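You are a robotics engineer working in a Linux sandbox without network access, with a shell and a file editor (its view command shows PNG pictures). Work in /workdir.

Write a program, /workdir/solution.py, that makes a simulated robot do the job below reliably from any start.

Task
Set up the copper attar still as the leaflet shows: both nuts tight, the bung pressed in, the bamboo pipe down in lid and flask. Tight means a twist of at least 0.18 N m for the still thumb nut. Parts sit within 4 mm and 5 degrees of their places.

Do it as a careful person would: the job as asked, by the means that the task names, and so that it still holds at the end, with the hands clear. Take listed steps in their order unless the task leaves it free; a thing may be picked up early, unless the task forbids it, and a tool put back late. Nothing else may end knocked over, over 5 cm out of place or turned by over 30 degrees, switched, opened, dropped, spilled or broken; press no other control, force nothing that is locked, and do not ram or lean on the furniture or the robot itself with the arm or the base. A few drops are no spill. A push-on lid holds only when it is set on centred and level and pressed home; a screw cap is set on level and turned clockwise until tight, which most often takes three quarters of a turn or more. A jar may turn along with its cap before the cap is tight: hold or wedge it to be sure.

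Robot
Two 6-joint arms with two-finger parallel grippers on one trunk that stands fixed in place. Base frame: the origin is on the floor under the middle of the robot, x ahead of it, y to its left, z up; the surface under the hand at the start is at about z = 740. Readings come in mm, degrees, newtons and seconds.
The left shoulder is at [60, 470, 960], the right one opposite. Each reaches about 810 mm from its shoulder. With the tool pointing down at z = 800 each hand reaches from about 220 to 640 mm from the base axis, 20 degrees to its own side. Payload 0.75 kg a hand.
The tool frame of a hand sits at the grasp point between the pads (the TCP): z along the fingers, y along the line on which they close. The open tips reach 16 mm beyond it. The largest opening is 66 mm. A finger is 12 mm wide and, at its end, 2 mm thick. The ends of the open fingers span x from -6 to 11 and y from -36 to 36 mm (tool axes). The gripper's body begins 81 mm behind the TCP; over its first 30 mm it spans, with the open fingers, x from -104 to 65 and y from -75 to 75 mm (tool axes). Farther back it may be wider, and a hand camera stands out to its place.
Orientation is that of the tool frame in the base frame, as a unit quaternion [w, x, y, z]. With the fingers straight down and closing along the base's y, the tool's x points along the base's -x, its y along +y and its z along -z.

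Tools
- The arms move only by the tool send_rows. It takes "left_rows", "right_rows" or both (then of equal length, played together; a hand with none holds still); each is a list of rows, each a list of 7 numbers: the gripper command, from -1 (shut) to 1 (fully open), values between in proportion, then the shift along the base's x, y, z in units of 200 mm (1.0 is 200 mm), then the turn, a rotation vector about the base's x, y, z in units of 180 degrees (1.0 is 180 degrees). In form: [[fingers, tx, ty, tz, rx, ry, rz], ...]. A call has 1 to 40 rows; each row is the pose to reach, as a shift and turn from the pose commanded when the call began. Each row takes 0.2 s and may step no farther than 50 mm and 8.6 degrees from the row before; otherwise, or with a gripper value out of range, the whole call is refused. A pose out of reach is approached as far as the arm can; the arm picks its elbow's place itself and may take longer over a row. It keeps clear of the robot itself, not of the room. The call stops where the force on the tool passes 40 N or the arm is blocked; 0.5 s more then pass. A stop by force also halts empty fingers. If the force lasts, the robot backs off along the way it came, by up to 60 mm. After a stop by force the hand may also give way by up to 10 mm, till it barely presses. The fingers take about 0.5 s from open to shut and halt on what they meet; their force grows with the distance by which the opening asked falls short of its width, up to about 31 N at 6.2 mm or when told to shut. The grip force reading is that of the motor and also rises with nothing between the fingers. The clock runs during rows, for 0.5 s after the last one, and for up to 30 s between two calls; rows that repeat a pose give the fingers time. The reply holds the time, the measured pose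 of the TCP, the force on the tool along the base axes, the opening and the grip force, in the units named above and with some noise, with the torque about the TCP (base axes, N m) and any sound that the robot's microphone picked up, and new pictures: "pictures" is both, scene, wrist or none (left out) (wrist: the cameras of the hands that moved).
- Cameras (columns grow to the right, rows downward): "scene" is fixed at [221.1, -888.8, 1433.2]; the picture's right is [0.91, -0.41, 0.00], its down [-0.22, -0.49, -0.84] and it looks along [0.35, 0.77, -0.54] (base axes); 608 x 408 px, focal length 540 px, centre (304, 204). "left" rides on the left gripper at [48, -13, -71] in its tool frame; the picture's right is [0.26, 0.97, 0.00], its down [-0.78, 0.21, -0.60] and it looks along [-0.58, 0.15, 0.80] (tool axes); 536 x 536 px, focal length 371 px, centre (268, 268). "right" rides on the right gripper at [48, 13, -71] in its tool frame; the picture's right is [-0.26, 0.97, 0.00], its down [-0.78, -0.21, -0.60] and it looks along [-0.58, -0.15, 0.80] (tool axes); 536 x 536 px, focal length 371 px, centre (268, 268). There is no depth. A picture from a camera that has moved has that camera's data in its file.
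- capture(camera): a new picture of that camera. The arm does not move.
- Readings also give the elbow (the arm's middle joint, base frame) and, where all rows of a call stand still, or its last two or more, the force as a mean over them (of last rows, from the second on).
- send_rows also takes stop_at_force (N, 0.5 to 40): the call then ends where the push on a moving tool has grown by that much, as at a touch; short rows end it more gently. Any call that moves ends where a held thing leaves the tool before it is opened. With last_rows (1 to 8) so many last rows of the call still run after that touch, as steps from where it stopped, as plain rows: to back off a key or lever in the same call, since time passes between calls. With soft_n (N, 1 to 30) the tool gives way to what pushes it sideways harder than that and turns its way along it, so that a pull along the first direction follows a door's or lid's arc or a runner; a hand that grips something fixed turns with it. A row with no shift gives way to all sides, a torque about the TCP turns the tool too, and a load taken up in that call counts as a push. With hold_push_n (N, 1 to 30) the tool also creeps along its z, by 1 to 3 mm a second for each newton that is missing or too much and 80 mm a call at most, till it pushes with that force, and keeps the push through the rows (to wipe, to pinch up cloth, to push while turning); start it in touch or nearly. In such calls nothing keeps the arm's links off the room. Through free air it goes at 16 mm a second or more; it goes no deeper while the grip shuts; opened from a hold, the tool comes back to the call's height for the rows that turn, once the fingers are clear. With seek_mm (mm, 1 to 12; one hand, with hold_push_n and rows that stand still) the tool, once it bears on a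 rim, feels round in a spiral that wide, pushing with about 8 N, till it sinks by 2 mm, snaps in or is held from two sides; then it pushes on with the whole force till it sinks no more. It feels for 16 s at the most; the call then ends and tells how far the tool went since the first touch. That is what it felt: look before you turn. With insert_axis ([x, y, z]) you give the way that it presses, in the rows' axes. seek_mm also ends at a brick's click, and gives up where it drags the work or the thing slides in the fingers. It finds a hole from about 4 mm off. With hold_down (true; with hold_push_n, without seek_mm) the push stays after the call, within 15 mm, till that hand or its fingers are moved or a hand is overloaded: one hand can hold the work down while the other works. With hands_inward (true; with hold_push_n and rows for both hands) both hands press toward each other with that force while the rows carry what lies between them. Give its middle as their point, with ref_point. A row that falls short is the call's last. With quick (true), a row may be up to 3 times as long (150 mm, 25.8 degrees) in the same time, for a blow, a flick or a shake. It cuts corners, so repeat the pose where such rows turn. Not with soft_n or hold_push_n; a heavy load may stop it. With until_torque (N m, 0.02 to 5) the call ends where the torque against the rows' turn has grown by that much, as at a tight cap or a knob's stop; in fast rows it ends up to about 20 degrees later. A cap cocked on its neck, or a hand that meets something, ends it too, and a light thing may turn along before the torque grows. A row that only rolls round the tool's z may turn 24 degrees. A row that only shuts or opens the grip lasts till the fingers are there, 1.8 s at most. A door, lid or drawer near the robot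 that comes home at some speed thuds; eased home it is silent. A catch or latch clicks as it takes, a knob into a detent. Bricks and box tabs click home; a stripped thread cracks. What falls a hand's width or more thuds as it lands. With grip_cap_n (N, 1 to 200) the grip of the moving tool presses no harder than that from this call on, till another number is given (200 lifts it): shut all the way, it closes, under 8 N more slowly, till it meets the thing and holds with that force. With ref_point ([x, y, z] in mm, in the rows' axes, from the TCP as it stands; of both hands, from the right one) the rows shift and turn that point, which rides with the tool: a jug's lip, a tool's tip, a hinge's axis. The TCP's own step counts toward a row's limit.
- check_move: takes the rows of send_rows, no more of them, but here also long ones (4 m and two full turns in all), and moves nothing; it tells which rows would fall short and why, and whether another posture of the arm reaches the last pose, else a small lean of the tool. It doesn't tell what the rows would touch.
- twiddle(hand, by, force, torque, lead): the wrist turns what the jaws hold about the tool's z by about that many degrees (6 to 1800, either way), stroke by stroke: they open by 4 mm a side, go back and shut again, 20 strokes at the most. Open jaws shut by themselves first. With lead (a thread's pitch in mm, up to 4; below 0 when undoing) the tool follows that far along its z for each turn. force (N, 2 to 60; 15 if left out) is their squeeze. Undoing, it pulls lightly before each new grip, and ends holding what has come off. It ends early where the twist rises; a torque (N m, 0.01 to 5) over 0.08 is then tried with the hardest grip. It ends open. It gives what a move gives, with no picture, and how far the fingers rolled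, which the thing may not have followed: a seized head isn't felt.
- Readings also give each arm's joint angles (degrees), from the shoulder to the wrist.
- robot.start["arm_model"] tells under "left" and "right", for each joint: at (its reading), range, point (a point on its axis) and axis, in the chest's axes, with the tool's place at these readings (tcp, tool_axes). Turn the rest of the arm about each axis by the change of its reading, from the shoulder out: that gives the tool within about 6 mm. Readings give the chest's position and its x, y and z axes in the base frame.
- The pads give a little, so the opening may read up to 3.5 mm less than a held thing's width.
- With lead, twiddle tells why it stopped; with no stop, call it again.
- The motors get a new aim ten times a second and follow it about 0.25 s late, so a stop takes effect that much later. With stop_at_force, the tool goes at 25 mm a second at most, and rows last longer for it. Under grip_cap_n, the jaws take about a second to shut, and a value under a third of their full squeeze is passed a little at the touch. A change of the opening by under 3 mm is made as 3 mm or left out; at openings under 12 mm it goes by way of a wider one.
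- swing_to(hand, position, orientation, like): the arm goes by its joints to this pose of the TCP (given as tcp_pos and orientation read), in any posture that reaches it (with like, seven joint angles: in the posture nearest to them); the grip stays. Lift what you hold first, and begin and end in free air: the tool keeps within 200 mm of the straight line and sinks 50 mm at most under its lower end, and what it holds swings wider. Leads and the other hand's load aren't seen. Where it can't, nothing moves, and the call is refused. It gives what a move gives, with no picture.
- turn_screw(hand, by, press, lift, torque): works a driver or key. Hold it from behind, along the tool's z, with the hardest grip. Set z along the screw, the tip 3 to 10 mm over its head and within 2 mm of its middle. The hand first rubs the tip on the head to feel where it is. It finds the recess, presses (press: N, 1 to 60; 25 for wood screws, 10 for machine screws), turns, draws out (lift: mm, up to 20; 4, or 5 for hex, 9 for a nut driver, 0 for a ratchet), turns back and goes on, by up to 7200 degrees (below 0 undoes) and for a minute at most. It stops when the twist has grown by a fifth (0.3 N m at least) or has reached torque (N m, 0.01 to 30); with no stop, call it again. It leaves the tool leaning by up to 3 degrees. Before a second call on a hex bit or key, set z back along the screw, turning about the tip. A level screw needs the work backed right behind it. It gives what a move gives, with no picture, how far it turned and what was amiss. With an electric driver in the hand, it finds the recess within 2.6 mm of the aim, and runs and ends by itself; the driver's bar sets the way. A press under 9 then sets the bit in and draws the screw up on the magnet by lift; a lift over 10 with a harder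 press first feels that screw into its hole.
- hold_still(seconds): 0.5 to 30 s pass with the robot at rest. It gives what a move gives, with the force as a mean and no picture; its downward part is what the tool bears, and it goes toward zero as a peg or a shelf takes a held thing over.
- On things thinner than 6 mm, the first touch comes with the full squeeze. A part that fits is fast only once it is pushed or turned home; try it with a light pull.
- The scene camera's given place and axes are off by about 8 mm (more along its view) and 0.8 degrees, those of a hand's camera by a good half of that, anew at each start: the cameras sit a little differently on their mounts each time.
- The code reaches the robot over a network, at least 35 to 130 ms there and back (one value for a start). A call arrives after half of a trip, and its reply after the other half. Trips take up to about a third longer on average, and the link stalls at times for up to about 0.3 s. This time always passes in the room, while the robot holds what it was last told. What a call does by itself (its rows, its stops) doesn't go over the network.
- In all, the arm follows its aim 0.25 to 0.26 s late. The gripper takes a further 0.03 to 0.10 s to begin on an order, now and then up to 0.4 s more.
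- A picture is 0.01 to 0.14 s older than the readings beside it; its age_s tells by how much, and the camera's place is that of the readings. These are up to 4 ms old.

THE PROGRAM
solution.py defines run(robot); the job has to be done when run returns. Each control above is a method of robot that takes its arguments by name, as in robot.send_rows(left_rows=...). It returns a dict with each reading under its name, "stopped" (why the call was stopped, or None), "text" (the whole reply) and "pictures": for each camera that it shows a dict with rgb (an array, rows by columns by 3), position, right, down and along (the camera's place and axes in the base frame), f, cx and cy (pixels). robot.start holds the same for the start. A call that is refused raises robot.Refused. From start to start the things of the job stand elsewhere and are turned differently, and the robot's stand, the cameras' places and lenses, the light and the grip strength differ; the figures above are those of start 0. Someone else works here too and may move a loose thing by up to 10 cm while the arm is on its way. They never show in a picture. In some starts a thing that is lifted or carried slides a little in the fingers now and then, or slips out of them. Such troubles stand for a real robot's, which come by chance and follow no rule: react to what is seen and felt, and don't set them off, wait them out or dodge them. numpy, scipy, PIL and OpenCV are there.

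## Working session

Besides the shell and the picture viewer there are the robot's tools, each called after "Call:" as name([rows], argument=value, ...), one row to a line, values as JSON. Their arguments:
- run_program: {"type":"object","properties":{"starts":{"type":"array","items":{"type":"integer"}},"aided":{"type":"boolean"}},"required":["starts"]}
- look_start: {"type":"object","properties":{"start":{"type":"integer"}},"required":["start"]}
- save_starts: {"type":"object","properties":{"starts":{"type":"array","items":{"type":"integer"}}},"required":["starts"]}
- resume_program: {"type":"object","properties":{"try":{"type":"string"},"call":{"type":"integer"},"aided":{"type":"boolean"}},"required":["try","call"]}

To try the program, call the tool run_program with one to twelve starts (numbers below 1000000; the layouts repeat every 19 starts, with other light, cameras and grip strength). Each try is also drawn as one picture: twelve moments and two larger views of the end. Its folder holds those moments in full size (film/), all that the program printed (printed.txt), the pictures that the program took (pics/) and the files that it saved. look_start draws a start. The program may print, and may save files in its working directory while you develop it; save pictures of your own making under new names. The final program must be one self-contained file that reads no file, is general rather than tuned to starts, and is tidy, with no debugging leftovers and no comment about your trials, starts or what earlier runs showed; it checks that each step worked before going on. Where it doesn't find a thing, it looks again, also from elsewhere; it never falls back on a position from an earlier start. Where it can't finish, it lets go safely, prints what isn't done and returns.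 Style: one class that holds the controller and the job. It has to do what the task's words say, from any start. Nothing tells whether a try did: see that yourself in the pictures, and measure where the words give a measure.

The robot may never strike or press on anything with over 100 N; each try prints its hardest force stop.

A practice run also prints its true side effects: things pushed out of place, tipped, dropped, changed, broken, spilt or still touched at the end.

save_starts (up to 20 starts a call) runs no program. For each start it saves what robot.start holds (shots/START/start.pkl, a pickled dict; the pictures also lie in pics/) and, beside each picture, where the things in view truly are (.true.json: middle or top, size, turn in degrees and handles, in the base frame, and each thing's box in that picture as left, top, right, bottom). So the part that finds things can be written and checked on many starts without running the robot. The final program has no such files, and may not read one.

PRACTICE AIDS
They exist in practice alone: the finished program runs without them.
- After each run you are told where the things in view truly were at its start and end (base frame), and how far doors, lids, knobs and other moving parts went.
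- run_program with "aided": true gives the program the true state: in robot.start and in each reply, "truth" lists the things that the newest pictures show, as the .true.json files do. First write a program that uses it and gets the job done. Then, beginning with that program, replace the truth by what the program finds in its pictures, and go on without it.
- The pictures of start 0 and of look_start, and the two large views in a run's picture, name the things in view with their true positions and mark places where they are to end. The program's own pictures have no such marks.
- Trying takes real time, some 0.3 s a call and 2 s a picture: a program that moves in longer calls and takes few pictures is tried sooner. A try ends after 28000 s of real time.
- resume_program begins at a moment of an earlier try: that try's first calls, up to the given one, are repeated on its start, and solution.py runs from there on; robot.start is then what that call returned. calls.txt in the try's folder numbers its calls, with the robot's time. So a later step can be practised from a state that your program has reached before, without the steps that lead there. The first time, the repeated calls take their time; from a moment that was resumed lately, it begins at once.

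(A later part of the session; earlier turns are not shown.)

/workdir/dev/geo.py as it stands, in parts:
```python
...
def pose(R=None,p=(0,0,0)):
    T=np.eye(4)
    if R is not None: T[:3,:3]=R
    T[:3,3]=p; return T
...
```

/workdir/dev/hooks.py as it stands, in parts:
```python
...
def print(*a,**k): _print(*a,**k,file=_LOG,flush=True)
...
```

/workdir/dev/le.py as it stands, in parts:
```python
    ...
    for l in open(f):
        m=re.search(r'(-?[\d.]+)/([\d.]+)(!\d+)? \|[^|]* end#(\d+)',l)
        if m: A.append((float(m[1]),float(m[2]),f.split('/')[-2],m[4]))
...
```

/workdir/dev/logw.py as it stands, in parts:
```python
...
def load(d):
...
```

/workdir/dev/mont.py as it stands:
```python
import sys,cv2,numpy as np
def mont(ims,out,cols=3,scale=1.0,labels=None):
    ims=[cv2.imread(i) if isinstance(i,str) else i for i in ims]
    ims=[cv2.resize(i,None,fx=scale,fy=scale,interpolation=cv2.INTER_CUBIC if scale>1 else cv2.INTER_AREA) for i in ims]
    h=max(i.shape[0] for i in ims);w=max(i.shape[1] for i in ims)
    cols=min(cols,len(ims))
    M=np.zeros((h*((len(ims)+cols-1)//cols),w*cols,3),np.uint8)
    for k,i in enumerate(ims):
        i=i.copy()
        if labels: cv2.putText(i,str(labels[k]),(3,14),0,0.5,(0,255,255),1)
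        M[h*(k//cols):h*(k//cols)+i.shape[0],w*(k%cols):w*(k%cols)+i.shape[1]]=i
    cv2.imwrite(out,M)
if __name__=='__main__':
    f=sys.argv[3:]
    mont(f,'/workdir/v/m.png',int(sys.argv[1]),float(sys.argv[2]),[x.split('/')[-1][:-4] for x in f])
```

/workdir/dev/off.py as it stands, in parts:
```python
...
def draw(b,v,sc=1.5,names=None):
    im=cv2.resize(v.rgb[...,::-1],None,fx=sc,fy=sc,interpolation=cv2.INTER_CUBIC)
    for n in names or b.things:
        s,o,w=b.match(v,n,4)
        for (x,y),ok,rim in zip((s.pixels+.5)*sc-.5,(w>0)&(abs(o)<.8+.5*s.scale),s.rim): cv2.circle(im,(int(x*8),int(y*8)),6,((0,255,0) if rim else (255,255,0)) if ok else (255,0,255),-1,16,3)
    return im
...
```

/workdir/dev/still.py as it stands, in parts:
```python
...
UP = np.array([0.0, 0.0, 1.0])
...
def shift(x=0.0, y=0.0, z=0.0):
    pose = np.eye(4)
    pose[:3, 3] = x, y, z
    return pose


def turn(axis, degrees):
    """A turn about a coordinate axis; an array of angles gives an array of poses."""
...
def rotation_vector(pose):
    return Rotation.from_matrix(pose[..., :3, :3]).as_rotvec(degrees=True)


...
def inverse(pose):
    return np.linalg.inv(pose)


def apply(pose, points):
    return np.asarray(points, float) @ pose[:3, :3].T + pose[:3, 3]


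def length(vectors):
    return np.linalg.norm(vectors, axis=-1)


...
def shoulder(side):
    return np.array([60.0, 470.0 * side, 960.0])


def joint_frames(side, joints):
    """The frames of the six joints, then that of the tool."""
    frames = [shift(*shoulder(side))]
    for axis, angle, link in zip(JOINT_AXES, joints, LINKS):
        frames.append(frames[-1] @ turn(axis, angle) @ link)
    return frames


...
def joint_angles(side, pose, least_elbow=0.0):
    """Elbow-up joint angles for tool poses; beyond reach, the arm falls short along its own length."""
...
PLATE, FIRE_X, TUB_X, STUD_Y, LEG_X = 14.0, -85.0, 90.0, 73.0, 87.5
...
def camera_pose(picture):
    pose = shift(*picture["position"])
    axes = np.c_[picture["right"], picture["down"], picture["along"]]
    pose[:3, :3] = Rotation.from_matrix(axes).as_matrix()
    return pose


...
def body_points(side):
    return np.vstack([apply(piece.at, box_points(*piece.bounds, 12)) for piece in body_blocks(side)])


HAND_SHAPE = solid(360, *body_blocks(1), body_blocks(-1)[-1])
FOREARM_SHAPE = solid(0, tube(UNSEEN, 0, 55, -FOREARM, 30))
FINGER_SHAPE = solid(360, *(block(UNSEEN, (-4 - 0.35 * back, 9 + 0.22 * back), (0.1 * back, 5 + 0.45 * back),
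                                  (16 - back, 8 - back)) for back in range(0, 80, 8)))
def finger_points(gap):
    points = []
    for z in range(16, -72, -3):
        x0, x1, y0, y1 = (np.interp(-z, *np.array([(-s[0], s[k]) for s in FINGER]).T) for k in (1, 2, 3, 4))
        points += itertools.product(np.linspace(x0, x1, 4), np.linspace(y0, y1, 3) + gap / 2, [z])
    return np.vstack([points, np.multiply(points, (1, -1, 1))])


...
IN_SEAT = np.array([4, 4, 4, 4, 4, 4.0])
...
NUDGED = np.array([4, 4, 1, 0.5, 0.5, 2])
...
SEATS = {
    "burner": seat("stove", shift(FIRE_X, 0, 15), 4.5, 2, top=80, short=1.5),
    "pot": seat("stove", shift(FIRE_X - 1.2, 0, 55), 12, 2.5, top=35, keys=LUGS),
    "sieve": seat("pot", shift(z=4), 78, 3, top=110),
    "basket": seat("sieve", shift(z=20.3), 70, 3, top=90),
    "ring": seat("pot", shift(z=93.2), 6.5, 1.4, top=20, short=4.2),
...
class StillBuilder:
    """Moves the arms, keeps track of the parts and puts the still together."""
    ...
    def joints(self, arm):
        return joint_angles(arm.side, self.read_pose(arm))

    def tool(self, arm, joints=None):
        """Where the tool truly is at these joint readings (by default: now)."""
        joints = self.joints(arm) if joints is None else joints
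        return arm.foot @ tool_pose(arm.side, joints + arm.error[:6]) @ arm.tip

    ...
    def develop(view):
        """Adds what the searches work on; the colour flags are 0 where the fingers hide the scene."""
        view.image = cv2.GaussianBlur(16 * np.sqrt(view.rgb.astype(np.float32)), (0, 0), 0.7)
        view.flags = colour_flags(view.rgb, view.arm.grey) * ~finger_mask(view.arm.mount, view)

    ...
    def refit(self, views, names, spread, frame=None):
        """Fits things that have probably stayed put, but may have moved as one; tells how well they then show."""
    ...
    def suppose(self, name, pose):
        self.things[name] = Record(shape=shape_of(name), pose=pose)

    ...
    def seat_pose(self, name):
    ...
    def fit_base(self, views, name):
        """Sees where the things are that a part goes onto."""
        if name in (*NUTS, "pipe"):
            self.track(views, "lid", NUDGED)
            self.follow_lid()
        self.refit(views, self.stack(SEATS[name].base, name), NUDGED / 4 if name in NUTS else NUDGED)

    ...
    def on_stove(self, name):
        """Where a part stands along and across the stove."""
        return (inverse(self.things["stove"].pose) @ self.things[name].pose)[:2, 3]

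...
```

Call:
run_program(starts=[218,224])

```text
start 218: the program ran to its end; ended at 187 s after 586 calls; force stops 0; side effects: none; picture: runs/070_start218/film.png
truly, at the start (base frame, mm): clay stove middle [465.0, 0.0, 787.0], turned -90.0 degrees; spirit burner middle [261.0, 470.0, 757.0], turned -128.0 degrees; still pot middle [619.0, 329.0, 800.0], turned 174.0 degrees; steam sieve middle [641.0, 494.0, 785.0], turned 115.0 degrees; petal basket middle [402.0, 539.0, 770.0], turned -21.0 degrees; sealing ring middle [305.0, 73.0, 744.0], turned -92.0 degrees; still lid middle [379.0, 322.0, 766.0], turned 6.0 degrees; cooling tub middle [479.0, -286.0, 772.0], turned 92.0 degrees; receiver flask middle [546.0, -423.0, 802.0], turned 79.0 degrees; bamboo pipe middle [360.0, -321.0, 811.0], turned -87.0 degrees; still thumb nut middle [304.0, -167.0, 748.0], turned 169.0 degrees; still thumb nut middle [599.0, -81.0, 748.0], turned -123.0 degrees; cork bung middle [259.0, -346.0, 752.0], turned 74.0 degrees; nut holder middle [310.0, -65.0, 750.0], turned -90.0 degrees; pipe holder middle [360.0, -321.0, 782.0], turned -87.0 degrees
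truly, at the end (base frame, mm): clay stove middle [465.0, 0.0, 787.0], turned -90.0 degrees; spirit burner middle [261.0, 470.0, 757.0], turned -128.0 degrees; still pot middle [619.0, 329.0, 800.0], turned 174.0 degrees; steam sieve middle [641.0, 494.0, 785.0], turned 115.0 degrees; petal basket middle [402.0, 539.0, 770.0], turned -21.0 degrees; sealing ring middle [305.0, 73.0, 744.0], turned -92.0 degrees; still lid middle [379.0, 322.0, 766.0], turned 6.0 degrees; cooling tub middle [479.0, -286.0, 772.0], turned 92.0 degrees; receiver flask middle [546.0, -423.0, 802.0], turned 79.0 degrees; bamboo pipe middle [360.0, -321.0, 811.0], turned -87.0 degrees; still thumb nut middle [304.0, -167.0, 748.0], turned 169.0 degrees; cork bung middle [259.0, -346.0, 752.0], turned 74.0 degrees; pipe holder middle [360.0, -321.0, 782.0], turned -87.0 degrees

start 224: the program ran to its end; ended at 174 s after 586 calls; force stops 0; side effects: none; picture: runs/070_start224/film.png
truly, at the start (base frame, mm): clay stove middle [526.0, 7.0, 787.0], turned 95.0 degrees; spirit burner middle [457.0, 406.0, 757.0], turned -103.0 degrees; still pot middle [538.0, 269.0, 800.0], turned -91.0 degrees; steam sieve middle [649.0, 452.0, 785.0], turned -5.0 degrees; petal basket middle [472.0, 541.0, 770.0], turned 1.0 degrees; sealing ring middle [306.0, 81.0, 744.0], turned -96.0 degrees; still lid middle [300.0, 302.0, 766.0], turned -1.0 degrees; cooling tub middle [555.0, -292.0, 772.0], turned -93.0 degrees; receiver flask middle [490.0, -470.0, 802.0], turned 160.0 degrees; bamboo pipe middle [384.0, -332.0, 811.0], turned -95.0 degrees; still thumb nut middle [263.0, -131.0, 748.0], turned 170.0 degrees; still thumb nut middle [242.0, 107.0, 751.0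], turned 105.0 degrees; cork bung middle [386.0, -124.0, 752.0], turned -108.0 degrees; nut holder middle [310.0, -65.0, 750.0], turned -90.0 degrees; pipe holder middle [384.0, -332.0, 782.0], turned -95.0 degrees
truly, at the end (base frame, mm): clay stove middle [526.0, 7.0, 787.0], turned 95.0 degrees; spirit burner middle [457.0, 406.0, 757.0], turned -103.0 degrees; still pot middle [538.0, 269.0, 800.0], turned -91.0 degrees; steam sieve middle [649.0, 452.0, 785.0], turned -5.0 degrees; petal basket middle [472.0, 541.0, 770.0], turned 1.0 degrees; sealing ring middle [306.0, 81.0, 744.0], turned -96.0 degrees; still lid middle [300.0, 302.0, 766.0], turned -1.0 degrees; cooling tub middle [555.0, -292.0, 772.0], turned -93.0 degrees; receiver flask middle [490.0, -470.0, 802.0], turned 160.0 degrees; bamboo pipe middle [384.0, -332.0, 811.0], turned -95.0 degrees; still thumb nut middle [242.0, 107.0, 751.0], turned 105.0 degrees; pipe holder middle [384.0, -332.0, 782.0], turned -95.0 degrees
```

```bash
cd /workdir/dev; cat off.py; cat > s1.py <<'E'
from still import *
import pickle,collections,re
np.set_printoptions(suppress=True,linewidth=200)
D=sum([pickle.load(open('/workdir/runs/070_start%d/self.pkl'%s,'rb')) for s in (218,224)],[])
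print(collections.Counter(re.sub(r'-?[\d.]+','#',d[3])[:230] for d in D).most_common(8))
R=[]
for side,p,q,t in D:
    P=apply(p,np.vstack([body_points(side),finger_points(66)]))
    plat=np.hypot(np.maximum(P[...,0]-178,0),np.maximum(P[...,2]-836,0)).min(axis=-1)
    r=length(P[...,:2]-shoulder(side)[:2])
    col=np.hypot(np.maximum(r-85,0),np.maximum(P[...,2]-1000,0)).min(axis=-1)
    R.append((plat,col,'meet' in t,'short' in t))
R=np.array(R);print(R[:,2].sum(),R[:,3].sum())
E_=[0,4,8,12,16,20,25,30,40,60,999]
for a,b in zip(E_,E_[1:]):
    print('plat %3d'%a,' '.join('%3d/%-3d'%(R[m,2].sum(),m.sum()) for c,d in zip(E_,E_[1:]) for m in [(R[:,0]>=a)&(R[:,0]<b)&(R[:,1]>=c)&(R[:,1]<d)]))
E
python3 s1.py; grep -n swing_to ../runs/065_start218/calls.txt ../runs/065_start224/calls.txt; cat ../runs/065_start224/pics/1500_*.json | head -c 600; ls ../runs/065_start224/pics | sort -n | tail -4
```

```text
"""offline helpers: rebuild a StillBuilder and its views from a log"""
import sys,time,pickle,os,glob
from still import *
import still;still.DEBUG=True
from logw import load
from mont import mont
NAMES={'clay stove':'stove','spirit burner':'burner','still pot':'pot','steam sieve':'sieve','petal basket':'basket','sealing ring':'ring','still lid':'lid','cooling tub':'tub','receiver flask':'flask','bamboo pipe':'pipe','still thumb nut':'nut','cork bung':'bung','nut holder':'holder','pipe holder':'rack','leaflet':'leaflet'}
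def things_of(r):
    t=r.get('truth') or [];return t['things'] if isinstance(t,dict) else t
def survey_of(d,n=20):
    L=load(d);b=StillBuilder(Record(start=L[0][3]));views=[];wall={'left':[],'right':[]};tr={}
    for _,name,kw,r in L:
        for x in things_of(r):
            if x['name'] in NAMES: tr[NAMES[x['name']],tuple(np.round(np.array(x['centre'])/5))]=x
        if name=='capture':
            b.robot=Record(capture=lambda **k:r);arm=b.arms[kw['camera']=='right'];v=b.photograph(arm)
            (wall[arm.name] if lean(b.tool(arm))<133 and b.tool(arm)[2,3]>1060 else views).append(v)
            if len(views)==n: break
        elif 'left_tcp_pos' in r: b.reply=r
    for arm in b.arms: arm.mount,q=fit_mount(wall[arm.name][:3],arm.mount);arm.q=q
    return b,views,[(k[0],x) for k,x in tr.items()]
def err(b,name,tr):
    t=b.things[name];m=apply(t.pose,[0,0,t.shape.middle[2]]);c=[x for k,x in tr if k==name.split()[0]]
    if not c: return name+'?'
    x=min(c,key=lambda x:length(m-x['centre']));p=t.shape.period
    return '%s(%.1f,%.1f%s)'%(name,*(m-x['centre'])[:2],',%.1f'%((heading(t.pose)-x['yaw']+p/2)%p-p/2) if p else ',z%.1f,t%d/%d'%(m[2]-x['centre'][2],lean(t.pose),x['tilt']) if 'nut' in name or lean(t.pose)>3 else '')
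def draw(b,v,sc=1.5,names=None):
    im=cv2.resize(v.rgb[...,::-1],None,fx=sc,fy=sc,interpolation=cv2.INTER_CUBIC)
    for n in names or b.things:
        s,o,w=b.match(v,n,4)
        for (x,y),ok,rim in zip((s.pixels+.5)*sc-.5,(w>0)&(abs(o)<.8+.5*s.scale),s.rim): cv2.circle(im,(int(x*8),int(y*8)),6,((0,255,0) if rim else (255,255,0)) if ok else (255,0,255),-1,16,3)
    return im
def closeups(items,name,per=4,size=440,dots=True,also=()):
    "items: (b,view); the nearest well-seen views of a part, from different sides"
    c=[]
    for b,v in items:
        for n in b.things:
            if n.split()[0]!=name: continue
            t=b.things[n];C=b.camera(v);P=apply(inverse(C)@t.pose,t.shape.points);uv=project(v.lens,P);ok=sample(v.flags,uv[:,None])[:,0]>0;e=apply(inverse(t.pose),C[:3,3])-t.shape.middle
            if not t.shape.period: e=np.array([length(e[:2]),0,e[2]])
            c.append((ok.mean()**4/length(e),unit(e),b,v,uv,n))
    c.sort(key=lambda a:-a[0]);ch=[];ims=[]
    for a in c:
        if all(a[1]@x[1]<.97 for x in ch) and len(ch)<per: ch.append(a)
    for _,_,b,v,uv,n in ch:
        uv=uv.clip(0,535);m=(uv.max(0)+uv.min(0))/2;sc=size/np.ptp(uv,axis=0).max()/1.2
        A=np.array([[-sc,0,size/2+sc*m[0]],[0,-sc,size/2+sc*m[1]]]);im=cv2.warpAffine(v.rgb[...,::-1],A,(size,size),flags=cv2.INTER_CUBIC)
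        for k in (n,*also):
            s=b.edges_in(v,k)
            for (x,y),rim in zip(s.pixels@A[:,:2].T+A[:,2],s.rim): dots and cv2.circle(im,(int(x*8),int(y*8)),6,(0,255,0) if rim else (255,255,0),-1,16,3)
        ims.append(im)
    return ims
[('every row is in reach', 891), ('right hand would fall short: row # (row #: joint # at its end (# is at the shoulder); short by # mm and # degrees; another posture of the arm reaches the last pose)', 59), ('left hand would fall short: row # (row #: joint # at its end (# is at the shoulder); short by # mm and # degrees; another posture of the arm reaches the last pose)', 55), ("right hand would fall short: row # (row #: the arm would meet the robot's body; short by # mm and # degrees; no clear posture reaches the last pose from here; it does with the tool turned by [#, #, #] degrees about the base axes)", 15), ("left hand would fall short: row # (row #: the arm would meet the robot's body; short by # mm and # degrees; no clear posture reaches the last pose from here; it does with the tool turned by [#, #, #] degrees about the base axes)", 10), ('right hand would fall short: row # (row #: joint # at its end (# is at the shoulder); short by # mm and # degrees; no clear posture reaches the last pose from here; it does with the tool turned by [#, #, #] degrees about the base ', 3), ("right hand would fall short: row # (row #: the arm would meet the robot's body; short by # mm and # degrees; no clear posture reaches the last pose from here)", 2), ("right hand would fall short: row # (row #: the arm can't take that pose from this posture; short by # mm and # degrees; another posture of the arm reaches the last pose)", 2)]
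29.0 149.0
plat   0   3/6     0/2     0/0     1/2     0/1     0/2     1/1     0/4     1/7     2/39 
plat   4   2/4     0/1     0/0     0/0     1/2     0/2     0/3     0/4     0/1     0/31 
plat   8   2/4     0/1     1/3     0/1     0/2     0/3     0/1     0/1     0/9     0/23 
plat  12   0/4     0/0     0/0     0/0     0/2     0/3     0/3     0/2     0/8     0/35 
plat  16   1/3     0/1     0/2     0/1     0/0     0/2     0/1     0/3     0/8     0/28 
plat  20   2/9     1/2     0/0     0/1     0/0     1/2     0/1     0/11    0/7     0/53 
plat  25   1/8     0/0     0/3     0/1     0/0     0/0     0/3     0/7     0/12    0/40 
plat  30   3/14    0/2     0/7     0/3     0/2     0/1     0/4     0/8     0/17    0/99 
plat  40   3/35    0/2     0/2     0/6     0/6     0/5     0/6     0/15    0/35    0/202
plat  60   3/38    0/4     0/6     0/6     0/5     0/5     0/10    0/20    0/49    0/0  
../runs/065_start218/calls.txt:1:1 1.8 s swing_to
../runs/065_start218/calls.txt:2:2 3.8 s swing_to
../runs/065_start218/calls.txt:871:871 1687.8 s swing_to
../runs/065_start218/calls.txt:1459:1459 2597.9 s swing_to
../runs/065_start224/calls.txt:1:1 1.9 s swing_to
../runs/065_start224/calls.txt:2:2 4.2 s swing_to
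../runs/065_start224/calls.txt:955:955 1819.0 s swing_to
2019_right.json
2019_right.png
2024_right.json
2024_right.pngcat: '../runs/065_start224/pics/1500_*.json': No such file or directory
```

```bash
cd /workdir/dev; cat > s2.py <<'E'
from still import *
import pickle,collections,re
np.set_printoptions(suppress=True,linewidth=200)
D=sum([pickle.load(open('/workdir/runs/070_start%d/self.pkl'%s,'rb')) for s in (218,224)],[])
for side,p,q,t in D:
    if 'meet' not in t: continue
    B=np.vstack([body_points(side),finger_points(66)]);P=apply(p,B)
    plat=np.hypot(np.maximum(P[...,0]-178,0),np.maximum(P[...,2]-836,0))
    r=length(P[...,:2]-shoulder(side)[:2])
    print(side,p[:3,3].round(),q.round(),'short',re.search(r'by ([\d.]+)',t)[1],'plat %.0f'%plat.min(),B[plat.argmin()].round(),'r %.0f'%r.min(),B[r.argmin()].round(),P[r.argmin()].round())
E
python3 s2.py
```

```text
1 [248. 557. 848.] [-18.  -8. 165.  75.  47. -24.] short 16.0 plat 10 [ 22. -59. -32.] r 76 [  42.  -42. -217.] [128. 436. 993.]
1 [215. 505. 855.] [ 22. -27. 159. -10.  43. -82.] short 16.0 plat 5 [-3. 36. 13.] r 73 [ -14.   75. -111.] [126. 500. 957.]
1 [220. 423. 900.] [  12.  -45.  163.  -31.   51. -147.] short 13.0 plat 62 [ -5. -39.   7.] r 15 [-106.    0. -140.] [ 75. 470. 986.]
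1 [210. 369. 774.] [ -9.   9. 156. -50.  30.  52.] short 9.0 plat 2 [ 23. -60. -35.] r 113 [ 68. -10. -82.] [154. 407. 857.]
1 [203. 506. 886.] [ 18. -31. 154.  -4.  58.  83.] short 7.0 plat 35 [  8. -33.  16.] r 72 [ 16. -75. -80.] [129. 491. 967.]
1 [239. 538. 863.] [-22.  -5. 154.  48.  60.  88.] short 6.0 plat 30 [-95.  42. -89.] r 68 [-106.  -42. -100.] [126. 452. 915.]
-1 [ 217. -122.  837.] [  44.   19.  126.   67.   49. -111.] short 5.0 plat 0 [-2. 35. 16.] r 269 [  42.   42. -240.] [ 275. -309.  989.]
-1 [ 191. -503.  890.] [ -9. -35. 155.  -4.  60. 103.] short 18.0 plat 37 [  8. -33.  16.] r 60 [-14. -75. -80.] [ 118. -487.  971.]
-1 [ 209. -532.  837.] [ 28.   8. 154. -45.  63. 127.] short 24.0 plat 1 [  8. -33.  16.] r 86 [ 16. -75. -80.] [ 146. -481.  912.]
-1 [ 204. -476.  856.] [ -2.  -2. 142.  -1.  68. -91.] short 13.0 plat 22 [-2. 33. 16.] r 106 [-2. 35. 16.] [ 166. -474.  859.]
-1 [ 195. -547.  859.] [-37. -38. 166.  10.  37. 136.] short 18.0 plat 18 [ -5. -39.   7.] r 24 [-106.  -42. -140.] [  55. -494.  960.]
-1 [ 200. -418.  885.] [  15.  -44.  162.    6.   48. -104.] short 12.0 plat 25 [ 8. 35. 16.] r 47 [ -21.   42. -240.] [ 102. -448. 1107.]
-1 [ 252. -480.  867.] [-43. -19. 162.  55.  50.  11.] short 11.0 plat 24 [-19. -59. -32.] r 79 [  42.  -42. -217.] [ 115. -527. 1038.]
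-1 [ 228. -503.  837.] [  -5.  -20.  159.  -10.   35. -103.] short 12.0 plat 5 [-9. 44. -5.] r 82 [ -24.   75. -111.] [ 140. -489.  939.]
1 [235. 603. 834.] [ -7.   5. 161.  78.  52.  16.] short 14.0 plat 0 [-17. -55. -26.] r 99 [ -24.  -75. -111.] [151. 510. 884.]
1 [201. 450. 812.] [-21.  -9. 158.  14.  40. 133.] short 19.0 plat 0 [-13. -48. -14.] r 44 [-106.  -42. -100.] [ 96. 444. 921.]
1 [193. 430. 848.] [ -33.    8.  140.   12.   74. -138.] short 35.0 plat 8 [ 8. 33. 16.] r 102 [-2. 35. 16.] [154. 432. 850.]
1 [250. 387. 764.] [-28.   9. 152.  15.  18.  20.] short 6.0 plat 0 [ 23. -65. -71.] r 141 [ 64. -25. -82.] [194. 427. 845.]
1 [231. 464. 906.] [-42. -41. 162.  41.  58. 110.] short 11.0 plat 76 [-12.  47. -11.] r 15 [-106.  -42. -140.] [ 66. 457. 981.]
1 [203. 476. 867.] [  5. -16. 149.  -2.  62. -70.] short 13.0 plat 23 [-2. 33. 16.] r 89 [ 23.  65. -50.] [149. 473. 933.]
-1 [ 201. -472.  903.] [-52. -46. 164.  36.  67.  55.] short 12.0 plat 47 [ -2. -35.  16.] r 28 [ -24.  -75. -111.] [  83. -485.  971.]
-1 [ 240. -546.  843.] [ -38.  -22.  162.   34.   27. -155.] short 17.0 plat 10 [ 17.  53. -23.] r 67 [ -42.   42. -240.] [ 113. -511. 1052.]
-1 [ 215. -459.  908.] [   3.  -63.  167.    1.   45. -100.] short 12.0 plat 43 [-2. 35. 16.] r 3 [ -10.   42. -228.] [  60. -467. 1081.]
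-1 [ 279. -599.  834.] [  7.   9. 153. -77.  52. -77.] short 9.0 plat 9 [-106.  -10. -100.] r 93 [-106.   42. -140.] [ 151. -491.  902.]
-1 [ 228. -441.  877.] [ 52. -34. 166. -47.  51.  69.] short 6.0 plat 36 [ 20.  57. -29.] r 43 [  42.  -42. -228.] [  80. -433. 1061.]
-1 [ 244. -410.  824.] [-31.   3. 169.  85.  48. -98.] short 21.0 plat 1 [ 30. -52. -83.] r 65 [  42.   42. -228.] [ 115. -505.  998.]
-1 [ 265. -495.  919.] [  19.  -46.  164.  -45.   39. -114.] short 7.0 plat 85 [-95. -42. -89.] r 20 [ -42.   42. -240.] [  78. -462. 1078.]
-1 [ 249. -282.  771.] [ 53.  21. 128. -14.  47. 162.] short 3.0 plat 4 [ 16. -75. -80.] r 184 [-106.  -42. -100.] [ 194. -344.  898.]
-1 [ 193. -517.  914.] [ -29.  -57.  161.    9.   57. -113.] short 3.0 plat 51 [ 8. 35. 16.] r 16 [ -21.   42. -240.] [  74. -477. 1124.]
```

```bash
cd /workdir/dev; cat > s3.py <<'E'
from still import *
import pickle
D=sum([pickle.load(open('/workdir/runs/070_start%d/self.pkl'%s,'rb')) for s in (218,224)],[])
bad=np.array(['meet' in d[3] for d in D]);ok=np.array(['every' in d[3] for d in D])
Ps=np.array([apply(p,np.vstack([body_points(s),finger_points(66)]))-[60,470*s,0] for s,p,q,t in D]);r=length(Ps[...,:2]);z=Ps[...,2]
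for m in ([(85,1000)],[(95,1000)],[(105,1000)],[(110,870),(90,1000)],[(110,870),(95,1000)],[(110,870),(90,1040)],[(110,870),(95,1040)],[(110,870),(95,1100)]):
    hit=np.any([((r<R)&(z<H)).any(axis=1) for R,H in m],axis=0);print(m,'missed',(bad&~hit).sum(),'lost',(ok&hit).sum())
E
python3 s3.py; cat ../runs/065_start224/pics/2024_right.json; ls ../runs/065_start224/pics/*.png | sed 's/.*\///;s/.png//' | sort -n | awk -F_ '$1>1380' | tr '\n' ' '; echo; sed -n '/^def camera_pose/,/^def /p' ../src/c_pictures.py; grep -n "LEG_X\|TUB_X\|FIRE_X" ../src/b_parts.py
```

```text
[(85, 1000)] missed 10 lost 61
[(95, 1000)] missed 7 lost 99
[(105, 1000)] missed 5 lost 140
[(110, 870), (90, 1000)] missed 5 lost 83
[(110, 870), (95, 1000)] missed 5 lost 99
[(110, 870), (90, 1040)] missed 5 lost 104
[(110, 870), (95, 1040)] missed 5 lost 117
[(110, 870), (95, 1100)] missed 5 lost 127
{"position": [558.3, -167.3, 1086.0], "right": [-0.6899, -0.555, -0.4647], "down": [-0.7116, 0.4026, 0.5756], "along": [-0.1324, 0.7279, -0.6729], "f": 371.1, "cx": 268.0, "cy": 268.0, "age_s": 0.018}1386_right 1387_left 1388_right 1394_left 1395_right 1405_left 1406_right 1410_left 1411_right 1416_left 1419_left 1444_left 1447_left 1449_left 1452_left 1455_left 1458_left 1464_left 1481_left 1483_left 1488_right 1493_left 1501_left 1530_left 1532_left 1537_right 1540_right 1546_right 1560_left 1561_left 1562_right 1566_left 1567_right 1574_left 1575_right 1582_left 1583_left 1584_right 1595_left 1596_right 1603_left 1604_right 1608_left 1609_right 1613_right 1615_right 1618_right 1623_left 1629_left 1638_right 1639_left 1640_right 1643_left 1644_right 1657_left 1658_right 1662_left 1663_right 1668_right 1670_right 1674_left 1677_left 1685_left 1699_right 1700_left 1701_right 1705_left 1706_right 1722_left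 1723_right 1727_left 1728_right 1733_right 1735_right 1737_right 1742_left 1748_left 1757_right 1758_left 1759_right 1764_left 1765_right 1774_left 1775_right 1779_left 1780_right 1785_right 1788_right 1792_left 1793_left 1795_left 1797_left 1802_left 1811_right 1812_left 1813_right 1818_left 1819_right 1839_left 1840_right 1844_left 1845_right 1850_right 1852_right 1856_left 1857_left 1859_left 1861_left 1866_left 1875_right 1876_left 1877_right 1882_left 1883_right 1894_left 1895_right 1900_left 1901_right 1906_right 1908_right 1912_left 1915_left 1922_left 1930_right 1931_left 1932_right 1936_left 1937_right 1948_left 1949_right 1953_left 1954_right 1959_right 1961_right 1965_left 1968_left 1976_left 1985_right 1986_left 1987_right 1991_left 1992_right 2013_left 2014_right 2018_left 2019_right 2024_right 
def camera_pose(picture):
    pose = shift(*picture["position"])
    axes = np.c_[picture["right"], picture["down"], picture["along"]]
    pose[:3, :3] = Rotation.from_matrix(axes).as_matrix()
    return pose


def project(lens, points):
74:PLATE, FIRE_X, TUB_X, STUD_Y, LEG_X = 14.0, -85.0, 90.0, 73.0, 87.5
79:        turned(COPPER, [(63.8, 14), (76, 14), (76, 93), (73.8, 95), (65.2, 95), (63.5, 93)], shift(FIRE_X)),
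80:        tube(ANY, 24, 27.5, 14, 19.3, shift(FIRE_X)), tube(COPPER, 53.8, 59.8, 14, 20.7, shift(TUB_X))),
107:        block(WOOD, (-18, 18), (-18, 18), (10, 84), shift(-LEG_X)),
108:        block(WOOD, (-18, 18), (-18, 18), (10, 27.5), shift(LEG_X))),
110:        360, cane((-LEG_X, 56), (-LEG_X, 98), True), cane((-LEG_X, 98), (-77.5, 106.1)),
111:        cane((-77.5, 106.1), (80, 77)), cane((80, 77), (LEG_X, 68)), cane((LEG_X, 0), (LEG_X, 68), True)),
```

```bash
cd /workdir/dev; cat > cl.py <<'E'
"""offline views of a clean run, with the calibration of a dev run on the same start"""
from off import *
import json
still.DEBUG=False
np.set_printoptions(suppress=True,linewidth=200,precision=1)
def builder(d,upto='pipe'):
    b=StillBuilder(Record(start={}));s=pickle.load(open('/workdir/runs/%s/state_insta_burner.pkl'%d,'rb'))
    for a,x in zip(b.arms,s['arms']): vars(a).update(x)
    for n,p in s['things'].items(): b.suppose(n,p)
    vars(b).update(s['rest'])
    for n in SEATS:
        if n==upto: break
        b.suppose(n,b.seat_pose(n));b.built.append(n)
    return b
def view(b,d,n,gap=66):
    f=glob.glob('/workdir/runs/%s/pics/%03d_*.png'%(d,n))[0];j=json.load(open(f[:-3]+'json'));arm=b.arms['right' in f]
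    v=Record(arm=arm,joints=joint_angles(arm.side,camera_pose(j)@inverse(arm.nominal)),gap=gap,rgb=cv2.imread(f)[...,::-1].copy(),lens=np.array([j['f'],j['cx']-.5,j['cy']-.5]),blinds=[],distances={})
    b.develop(v);return v
def rep(b,views,tag,pipe=False):
    sc=[b.refit(views,names,NUDGED) for names in (['stove'],['lid'],['tub'],['flask','bung'])]
    s=inverse(b.things['stove'].pose)
    print(tag,np.round(sc,2).tolist(),*[(n,b.on_stove(n)) for n in ('lid','tub','flask','bung')],'span %.1f'%length((b.things['bung'].pose[:3,3]-apply(b.things['lid'].pose,50*UP))[:2]),end='')
    if pipe:
        b.things['pipe'].pose=b.seat_pose('pipe');q=b.refit(views,['pipe'],IN_SEAT);P=s@b.things['pipe'].pose
        print(' pipe %.2f'%q,'short',apply(P,[-LEG_X,0,56]),'long',apply(P,[LEG_X,0,0]),'rot',rotation_vector(P),end='')
    print()
E
cat > s4.py <<'E'
from cl import *
b=builder('070_start224');d='065_start224'
V=lambda *a:[view(b,d,*(x if isinstance(x,tuple) else (x,))) for x in a]
rep(b,V(1530,1532),'after press')
rep(b,V(1532,1537),'see')
rep(b,V((1561,15),1562),'hover')
rep(b,V((1566,15),1567),'gate')
rep(b,V((1574,15),1575),'down',True)
rep(b,V((1583,15),1584),'hover')
rep(b,V((1595,15),1596),'gate')
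rep(b,V((1603,15),1604),'down',True)
rep(b,V((1608,46),1609,1613),'inspect',True)
rep(b,V(1615,1618),'close',True)
rep(b,V((1657,15),1658),'down',True)
rep(b,V((1662,46),1663,1668),'inspect',True)
E
python3 s4.py; python3 mont.py 6 0.45 $(for n in 1481 1483 1488 1493 1501 1530 1532 1537 1540 1546 1560 1562 1566 1567 1574 1575 1583 1584 1595 1596 1603 1604 1609 1613; do ls ../runs/065_start224/pics/${n}_*.png; done)
```

```text
after press [0.92, 0.9, 0.85, 0.85] ('lid', array([-85.3,  -2.7])) ('tub', array([90.9,  0.1])) ('flask', array([91.4, -0.5])) ('bung', array([91.3, -0.4])) span 176.6
see [0.95, 0.86, 0.84, 0.83] ('lid', array([-85.8,  -2.7])) ('tub', array([90.5,  0. ])) ('flask', array([91.3, -0.6])) ('bung', array([91.1, -0.7])) span 176.9
hover [0.47, 0.44, 0.52, 0.69] ('lid', array([-85.4,  -2.3])) ('tub', array([90.9,  0.1])) ('flask', array([92.3, -0.3])) ('bung', array([92.2, -0.4])) span 177.6
gate [0.42, 0.49, 0.39, 0.52] ('lid', array([-85.2,  -2.4])) ('tub', array([91.1,  0. ])) ('flask', array([92.6, -0.4])) ('bung', array([104. ,   1.2])) span 189.1
down [0.41, 0.48, 0.29, 0.49] ('lid', array([-84.9,  -2.6])) ('tub', array([91.3, -0.1])) ('flask', array([91. , -0.1])) ('bung', array([90.5, -0. ])) span 175.4 pipe 0.73 short [-77.4  -2.7 206.5] long [ 99.3   0.2 156. ] rot [-0.1 -1.8  1. ]
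hover [0.44, 0.6, 0.43, 0.67] ('lid', array([-84.9,  -3. ])) ('tub', array([90.9,  0.3])) ('flask', array([90.5,  0.5])) ('bung', array([90.1,  0.5])) span 175.0
gate [0.43, 0.66, 0.49, 0.74] ('lid', array([-84.9,  -3. ])) ('tub', array([90.8,  0.1])) ('flask', array([90.4,  0.3])) ('bung', array([89.9,  0.3])) span 174.8
down [0.46, 0.39, 0.5, 0.74] ('lid', array([-85.1,  -2.8])) ('tub', array([90.7,  0.1])) ('flask', array([90. ,  0.2])) ('bung', array([89.7,  0.2])) span 174.8 pipe 0.81 short [-85.5  -2.8 191.1] long [ 89.7  -0.  135.6] rot [ 0.9 -0.2  0.6]
inspect [0.83, 0.87, 0.69, 0.79] ('lid', array([-84.7,  -2.3])) ('tub', array([91. ,  0.2])) ('flask', array([89.9,  0.1])) ('bung', array([87.3,  0.1])) span 172.1 pipe 0.81 short [-84.6  -2.3 187.5] long [ 85.3   0.2 117.5] rot [0.8 4.7 0.5]
close [0.92, 0.95, 0.81, 0.88] ('lid', array([-84.7,  -2.1])) ('tub', array([90.7,  0.4])) ('flask', array([89.7,  0.4])) ('bung', array([87.1,  0.3])) span 171.8 pipe 0.79 short [-85.1  -1.9 188.4] long [ 83.9   1.2 116.4] rot [1.4 5.3 0.5]
down [0.92, 0.94, 0.76, 0.85] ('lid', array([-84.8,  -2.5])) ('tub', array([90.7,  0.5])) ('flask', array([90., -0.])) ('bung', array([89.9, -0.1])) span 174.7 pipe 0.78 short [-85.6  -3.2 189.1] long [ 89.9  -0.4 134.6] rot [-0.4 -0.5  1. ]
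inspect [0.93, 0.95, 0.82, 0.84] ('lid', array([-84.8,  -2.5])) ('tub', array([90.9,  0.2])) ('flask', array([89. ,  0.6])) ('bung', array([86.7,  0.5])) span 171.5 pipe 0.79 short [-84.9  -3.  188.4] long [ 83.   -0.1 113.8] rot [-1.3  6.2  1.5]
```

View /workdir/v/m.png

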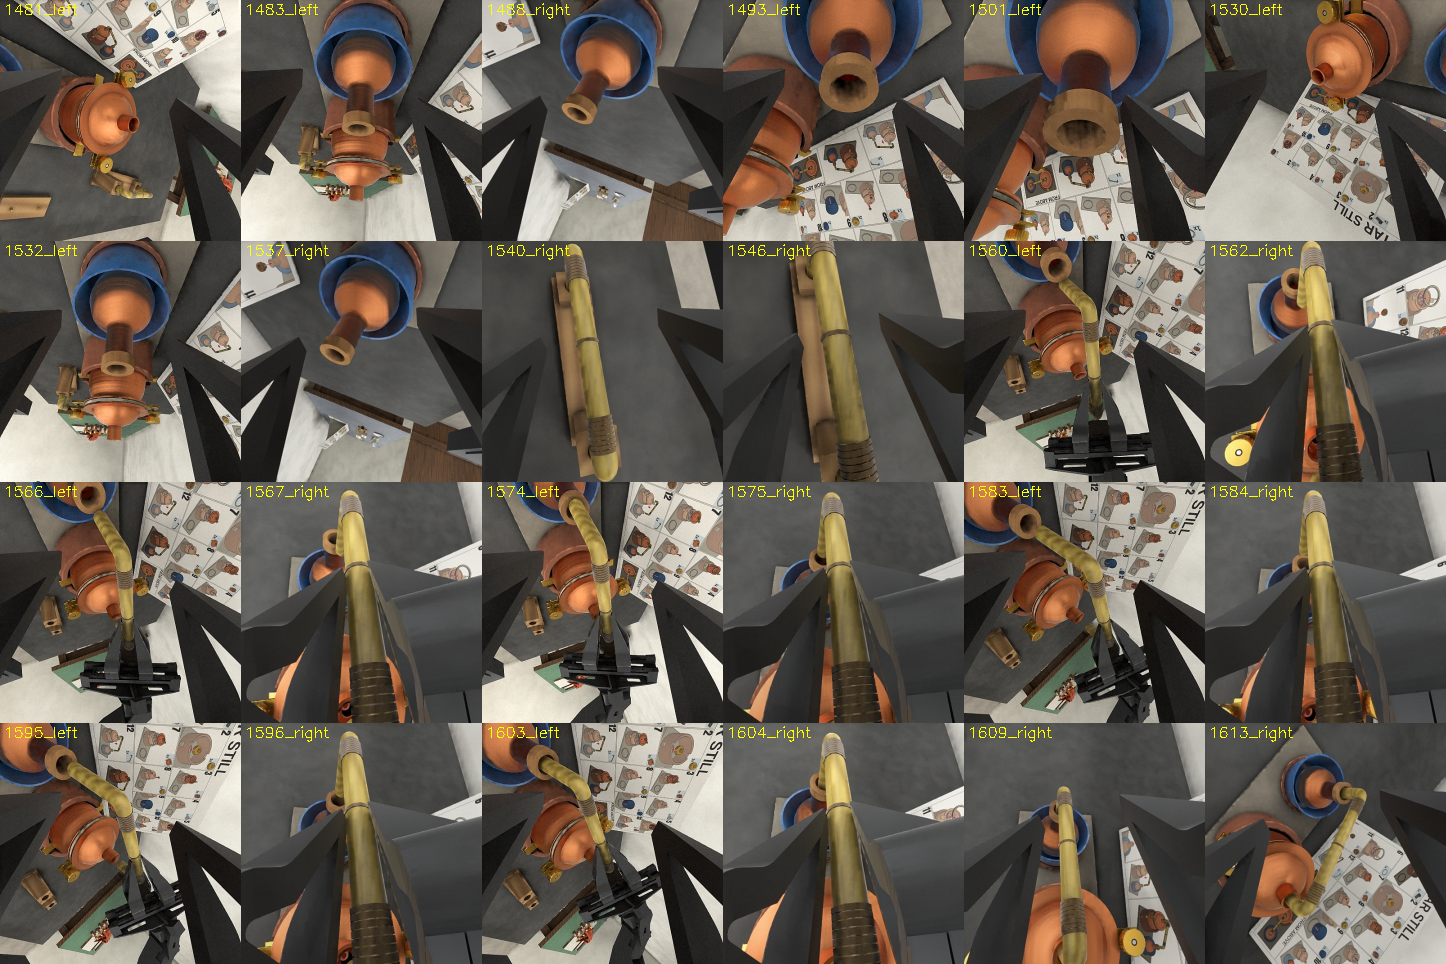

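```bash
cd /workdir/dev; cat >> cl.py <<'E'
def limbs(b,v):
    arm=v.arm;tool=b.tool(arm,v.joints)
    return [Record(shape=FOREARM_SHAPE,pose=joint_frames(arm.side,v.joints)[3]),Record(shape=HAND_SHAPE,pose=tool),*(Record(shape=FINGER_SHAPE,pose=tool@turn(Z,a)@shift(y=v.gap/2)) for a in (0,180))]
def pair(b,d,n,gl,gr):
    v=[view(b,d,n,gl),view(b,d,n+1,gr)];v[0].blinds=limbs(b,v[1]);v[1].blinds=limbs(b,v[0]);return v
E
cat > s5.py <<'E'
from cl import *
b=builder('070_start224');d='065_start224'
rep(b,[view(b,d,n) for n in (1530,1532,1537)],'see')
still.DEBUG=True
ims=[]
for n,h in ((1561,42),(1566,31),(1574,20)):
    v=pair(b,d,n,66,15);print([x.joints.round() for x in v])
    b.things['pipe'].pose=shift(z=h)@b.seat_pose('pipe');b.refit(v[1:],['pipe'],IN_SEAT)
    ims+=[draw(b,x,1,['stove','lid','tub','flask','bung','pipe']) for x in v]
    b.fit_base(v,'pipe');b.refit(v,['pipe'],IN_SEAT);P=inverse(b.things['stove'].pose)@b.things['pipe'].pose
    print([(k,b.on_stove(k)) for k in ('lid','flask','bung')],apply(P,[-LEG_X,0,56]),apply(P,[LEG_X,0,0]))
mont(ims[::2]+ims[1::2],'/workdir/v/m.png',3,0.95)
E
python3 s5.py; ls ../runs/065_start218/pics/*.png | sed 's/.*\///;s/.png//' | sort -n | awk -F_ '$1>1080' | tr '\n' ' ' | sed 's/_left/l/g;s/_right/r/g'
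```

```text
see [0.93, 0.9, 0.84, 0.85] ('lid', array([-85.2,  -2.7])) ('tub', array([90.8,  0. ])) ('flask', array([91.5, -0.6])) ('bung', array([91.4, -0.6])) span 176.6
[array([-37.,  19.,  74.,  -4.,  60.,  73.]), array([ 37.,  48.,  34.,  28.,  69., 107.])]
  pipe [0.32, 0.73]  lid [0.89, 0.84]  bung [0.87, 0.85]  pipe [0.83, 0.79][('lid', array([-85. ,  -2.8])), ('flask', array([92.7, -0.5])), ('bung', array([92.6, -0.6]))] [-90.9   1.4 237.3] [ 69.7  -7.4 148.5]
[array([-37.,  19.,  74.,  -4.,  60.,  73.]), array([33., 41., 55., 53., 56., 81.])]
  pipe [0.34, 0.73]  lid [0.86, 0.86]  bung [0.36, 0.68]  pipe [0.61, 0.76][('lid', array([-84.9,  -3. ])), ('flask', array([103.8,  -3.2])), ('bung', array([106.1,   0.4]))] [-86.7  -2.6 222.2] [ 85.5  -5.7 158.2]
[array([-37.,  19.,  74.,  -4.,  60.,  73.]), array([32., 42., 57., 61., 56., 73.])]
  pipe [0.72, 0.71]  lid [0.87, 0.85]  bung [0.22, 0.87]  pipe [0.82, 0.8][('lid', array([-84.5,  -3.1])), ('flask', array([90.4, -0.3])), ('bung', array([90.8, -0.4]))] [-76.7  -3.4 210.4] [ 98.7  -0.3 155.8]
1088l 1089r 1101l 1102r 1106l 1107r 1111r 1114r 1136r 1138r 1140r 1142r 1147l 1152r 1158r 1179r 1182r 1185r 1188r 1195r 1217r 1219r 1224l 1229r 1235r 1251r 1253r 1259l 1264r 1270r 1289r 1292r 1295r 1297r 1302r 1324r 1327r 1331r 1334r 1340r 1379r 1381r 1384r 1387r 1394r 1441r 1443r 1446r 1449r 1455r 1479r 1481r 1484r 1486r 1492r 1530r 1532r 1537l 1541r 1547r 1559l 1560l 1561r 1566l 1567r 1587l 1588r 1592l 1593r 1597r 1599r 1603l 1607r 1614r 1622l 1623l 1624r 1630l 1631r 1644l 1645r 1649l 1650r 1653r 1655r 1658l 1659l 1662l 1667r 1675r 1686l 1687l 1688r 1691l 1692r 1705l 1706r 1710l 1711r 1714r 1716r 1719l 1720l 1723l 1728r 1735r 1743l 1744l 1745r 1748l 1749r 1777l 1778r 1782l 1783r 1786r 1788r 1792l 1793l 1796l 1801r 1808r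 1817l 1818l 1819r 1825l 1826r 1838l 1839r 1843l 1844r 1848r 
```

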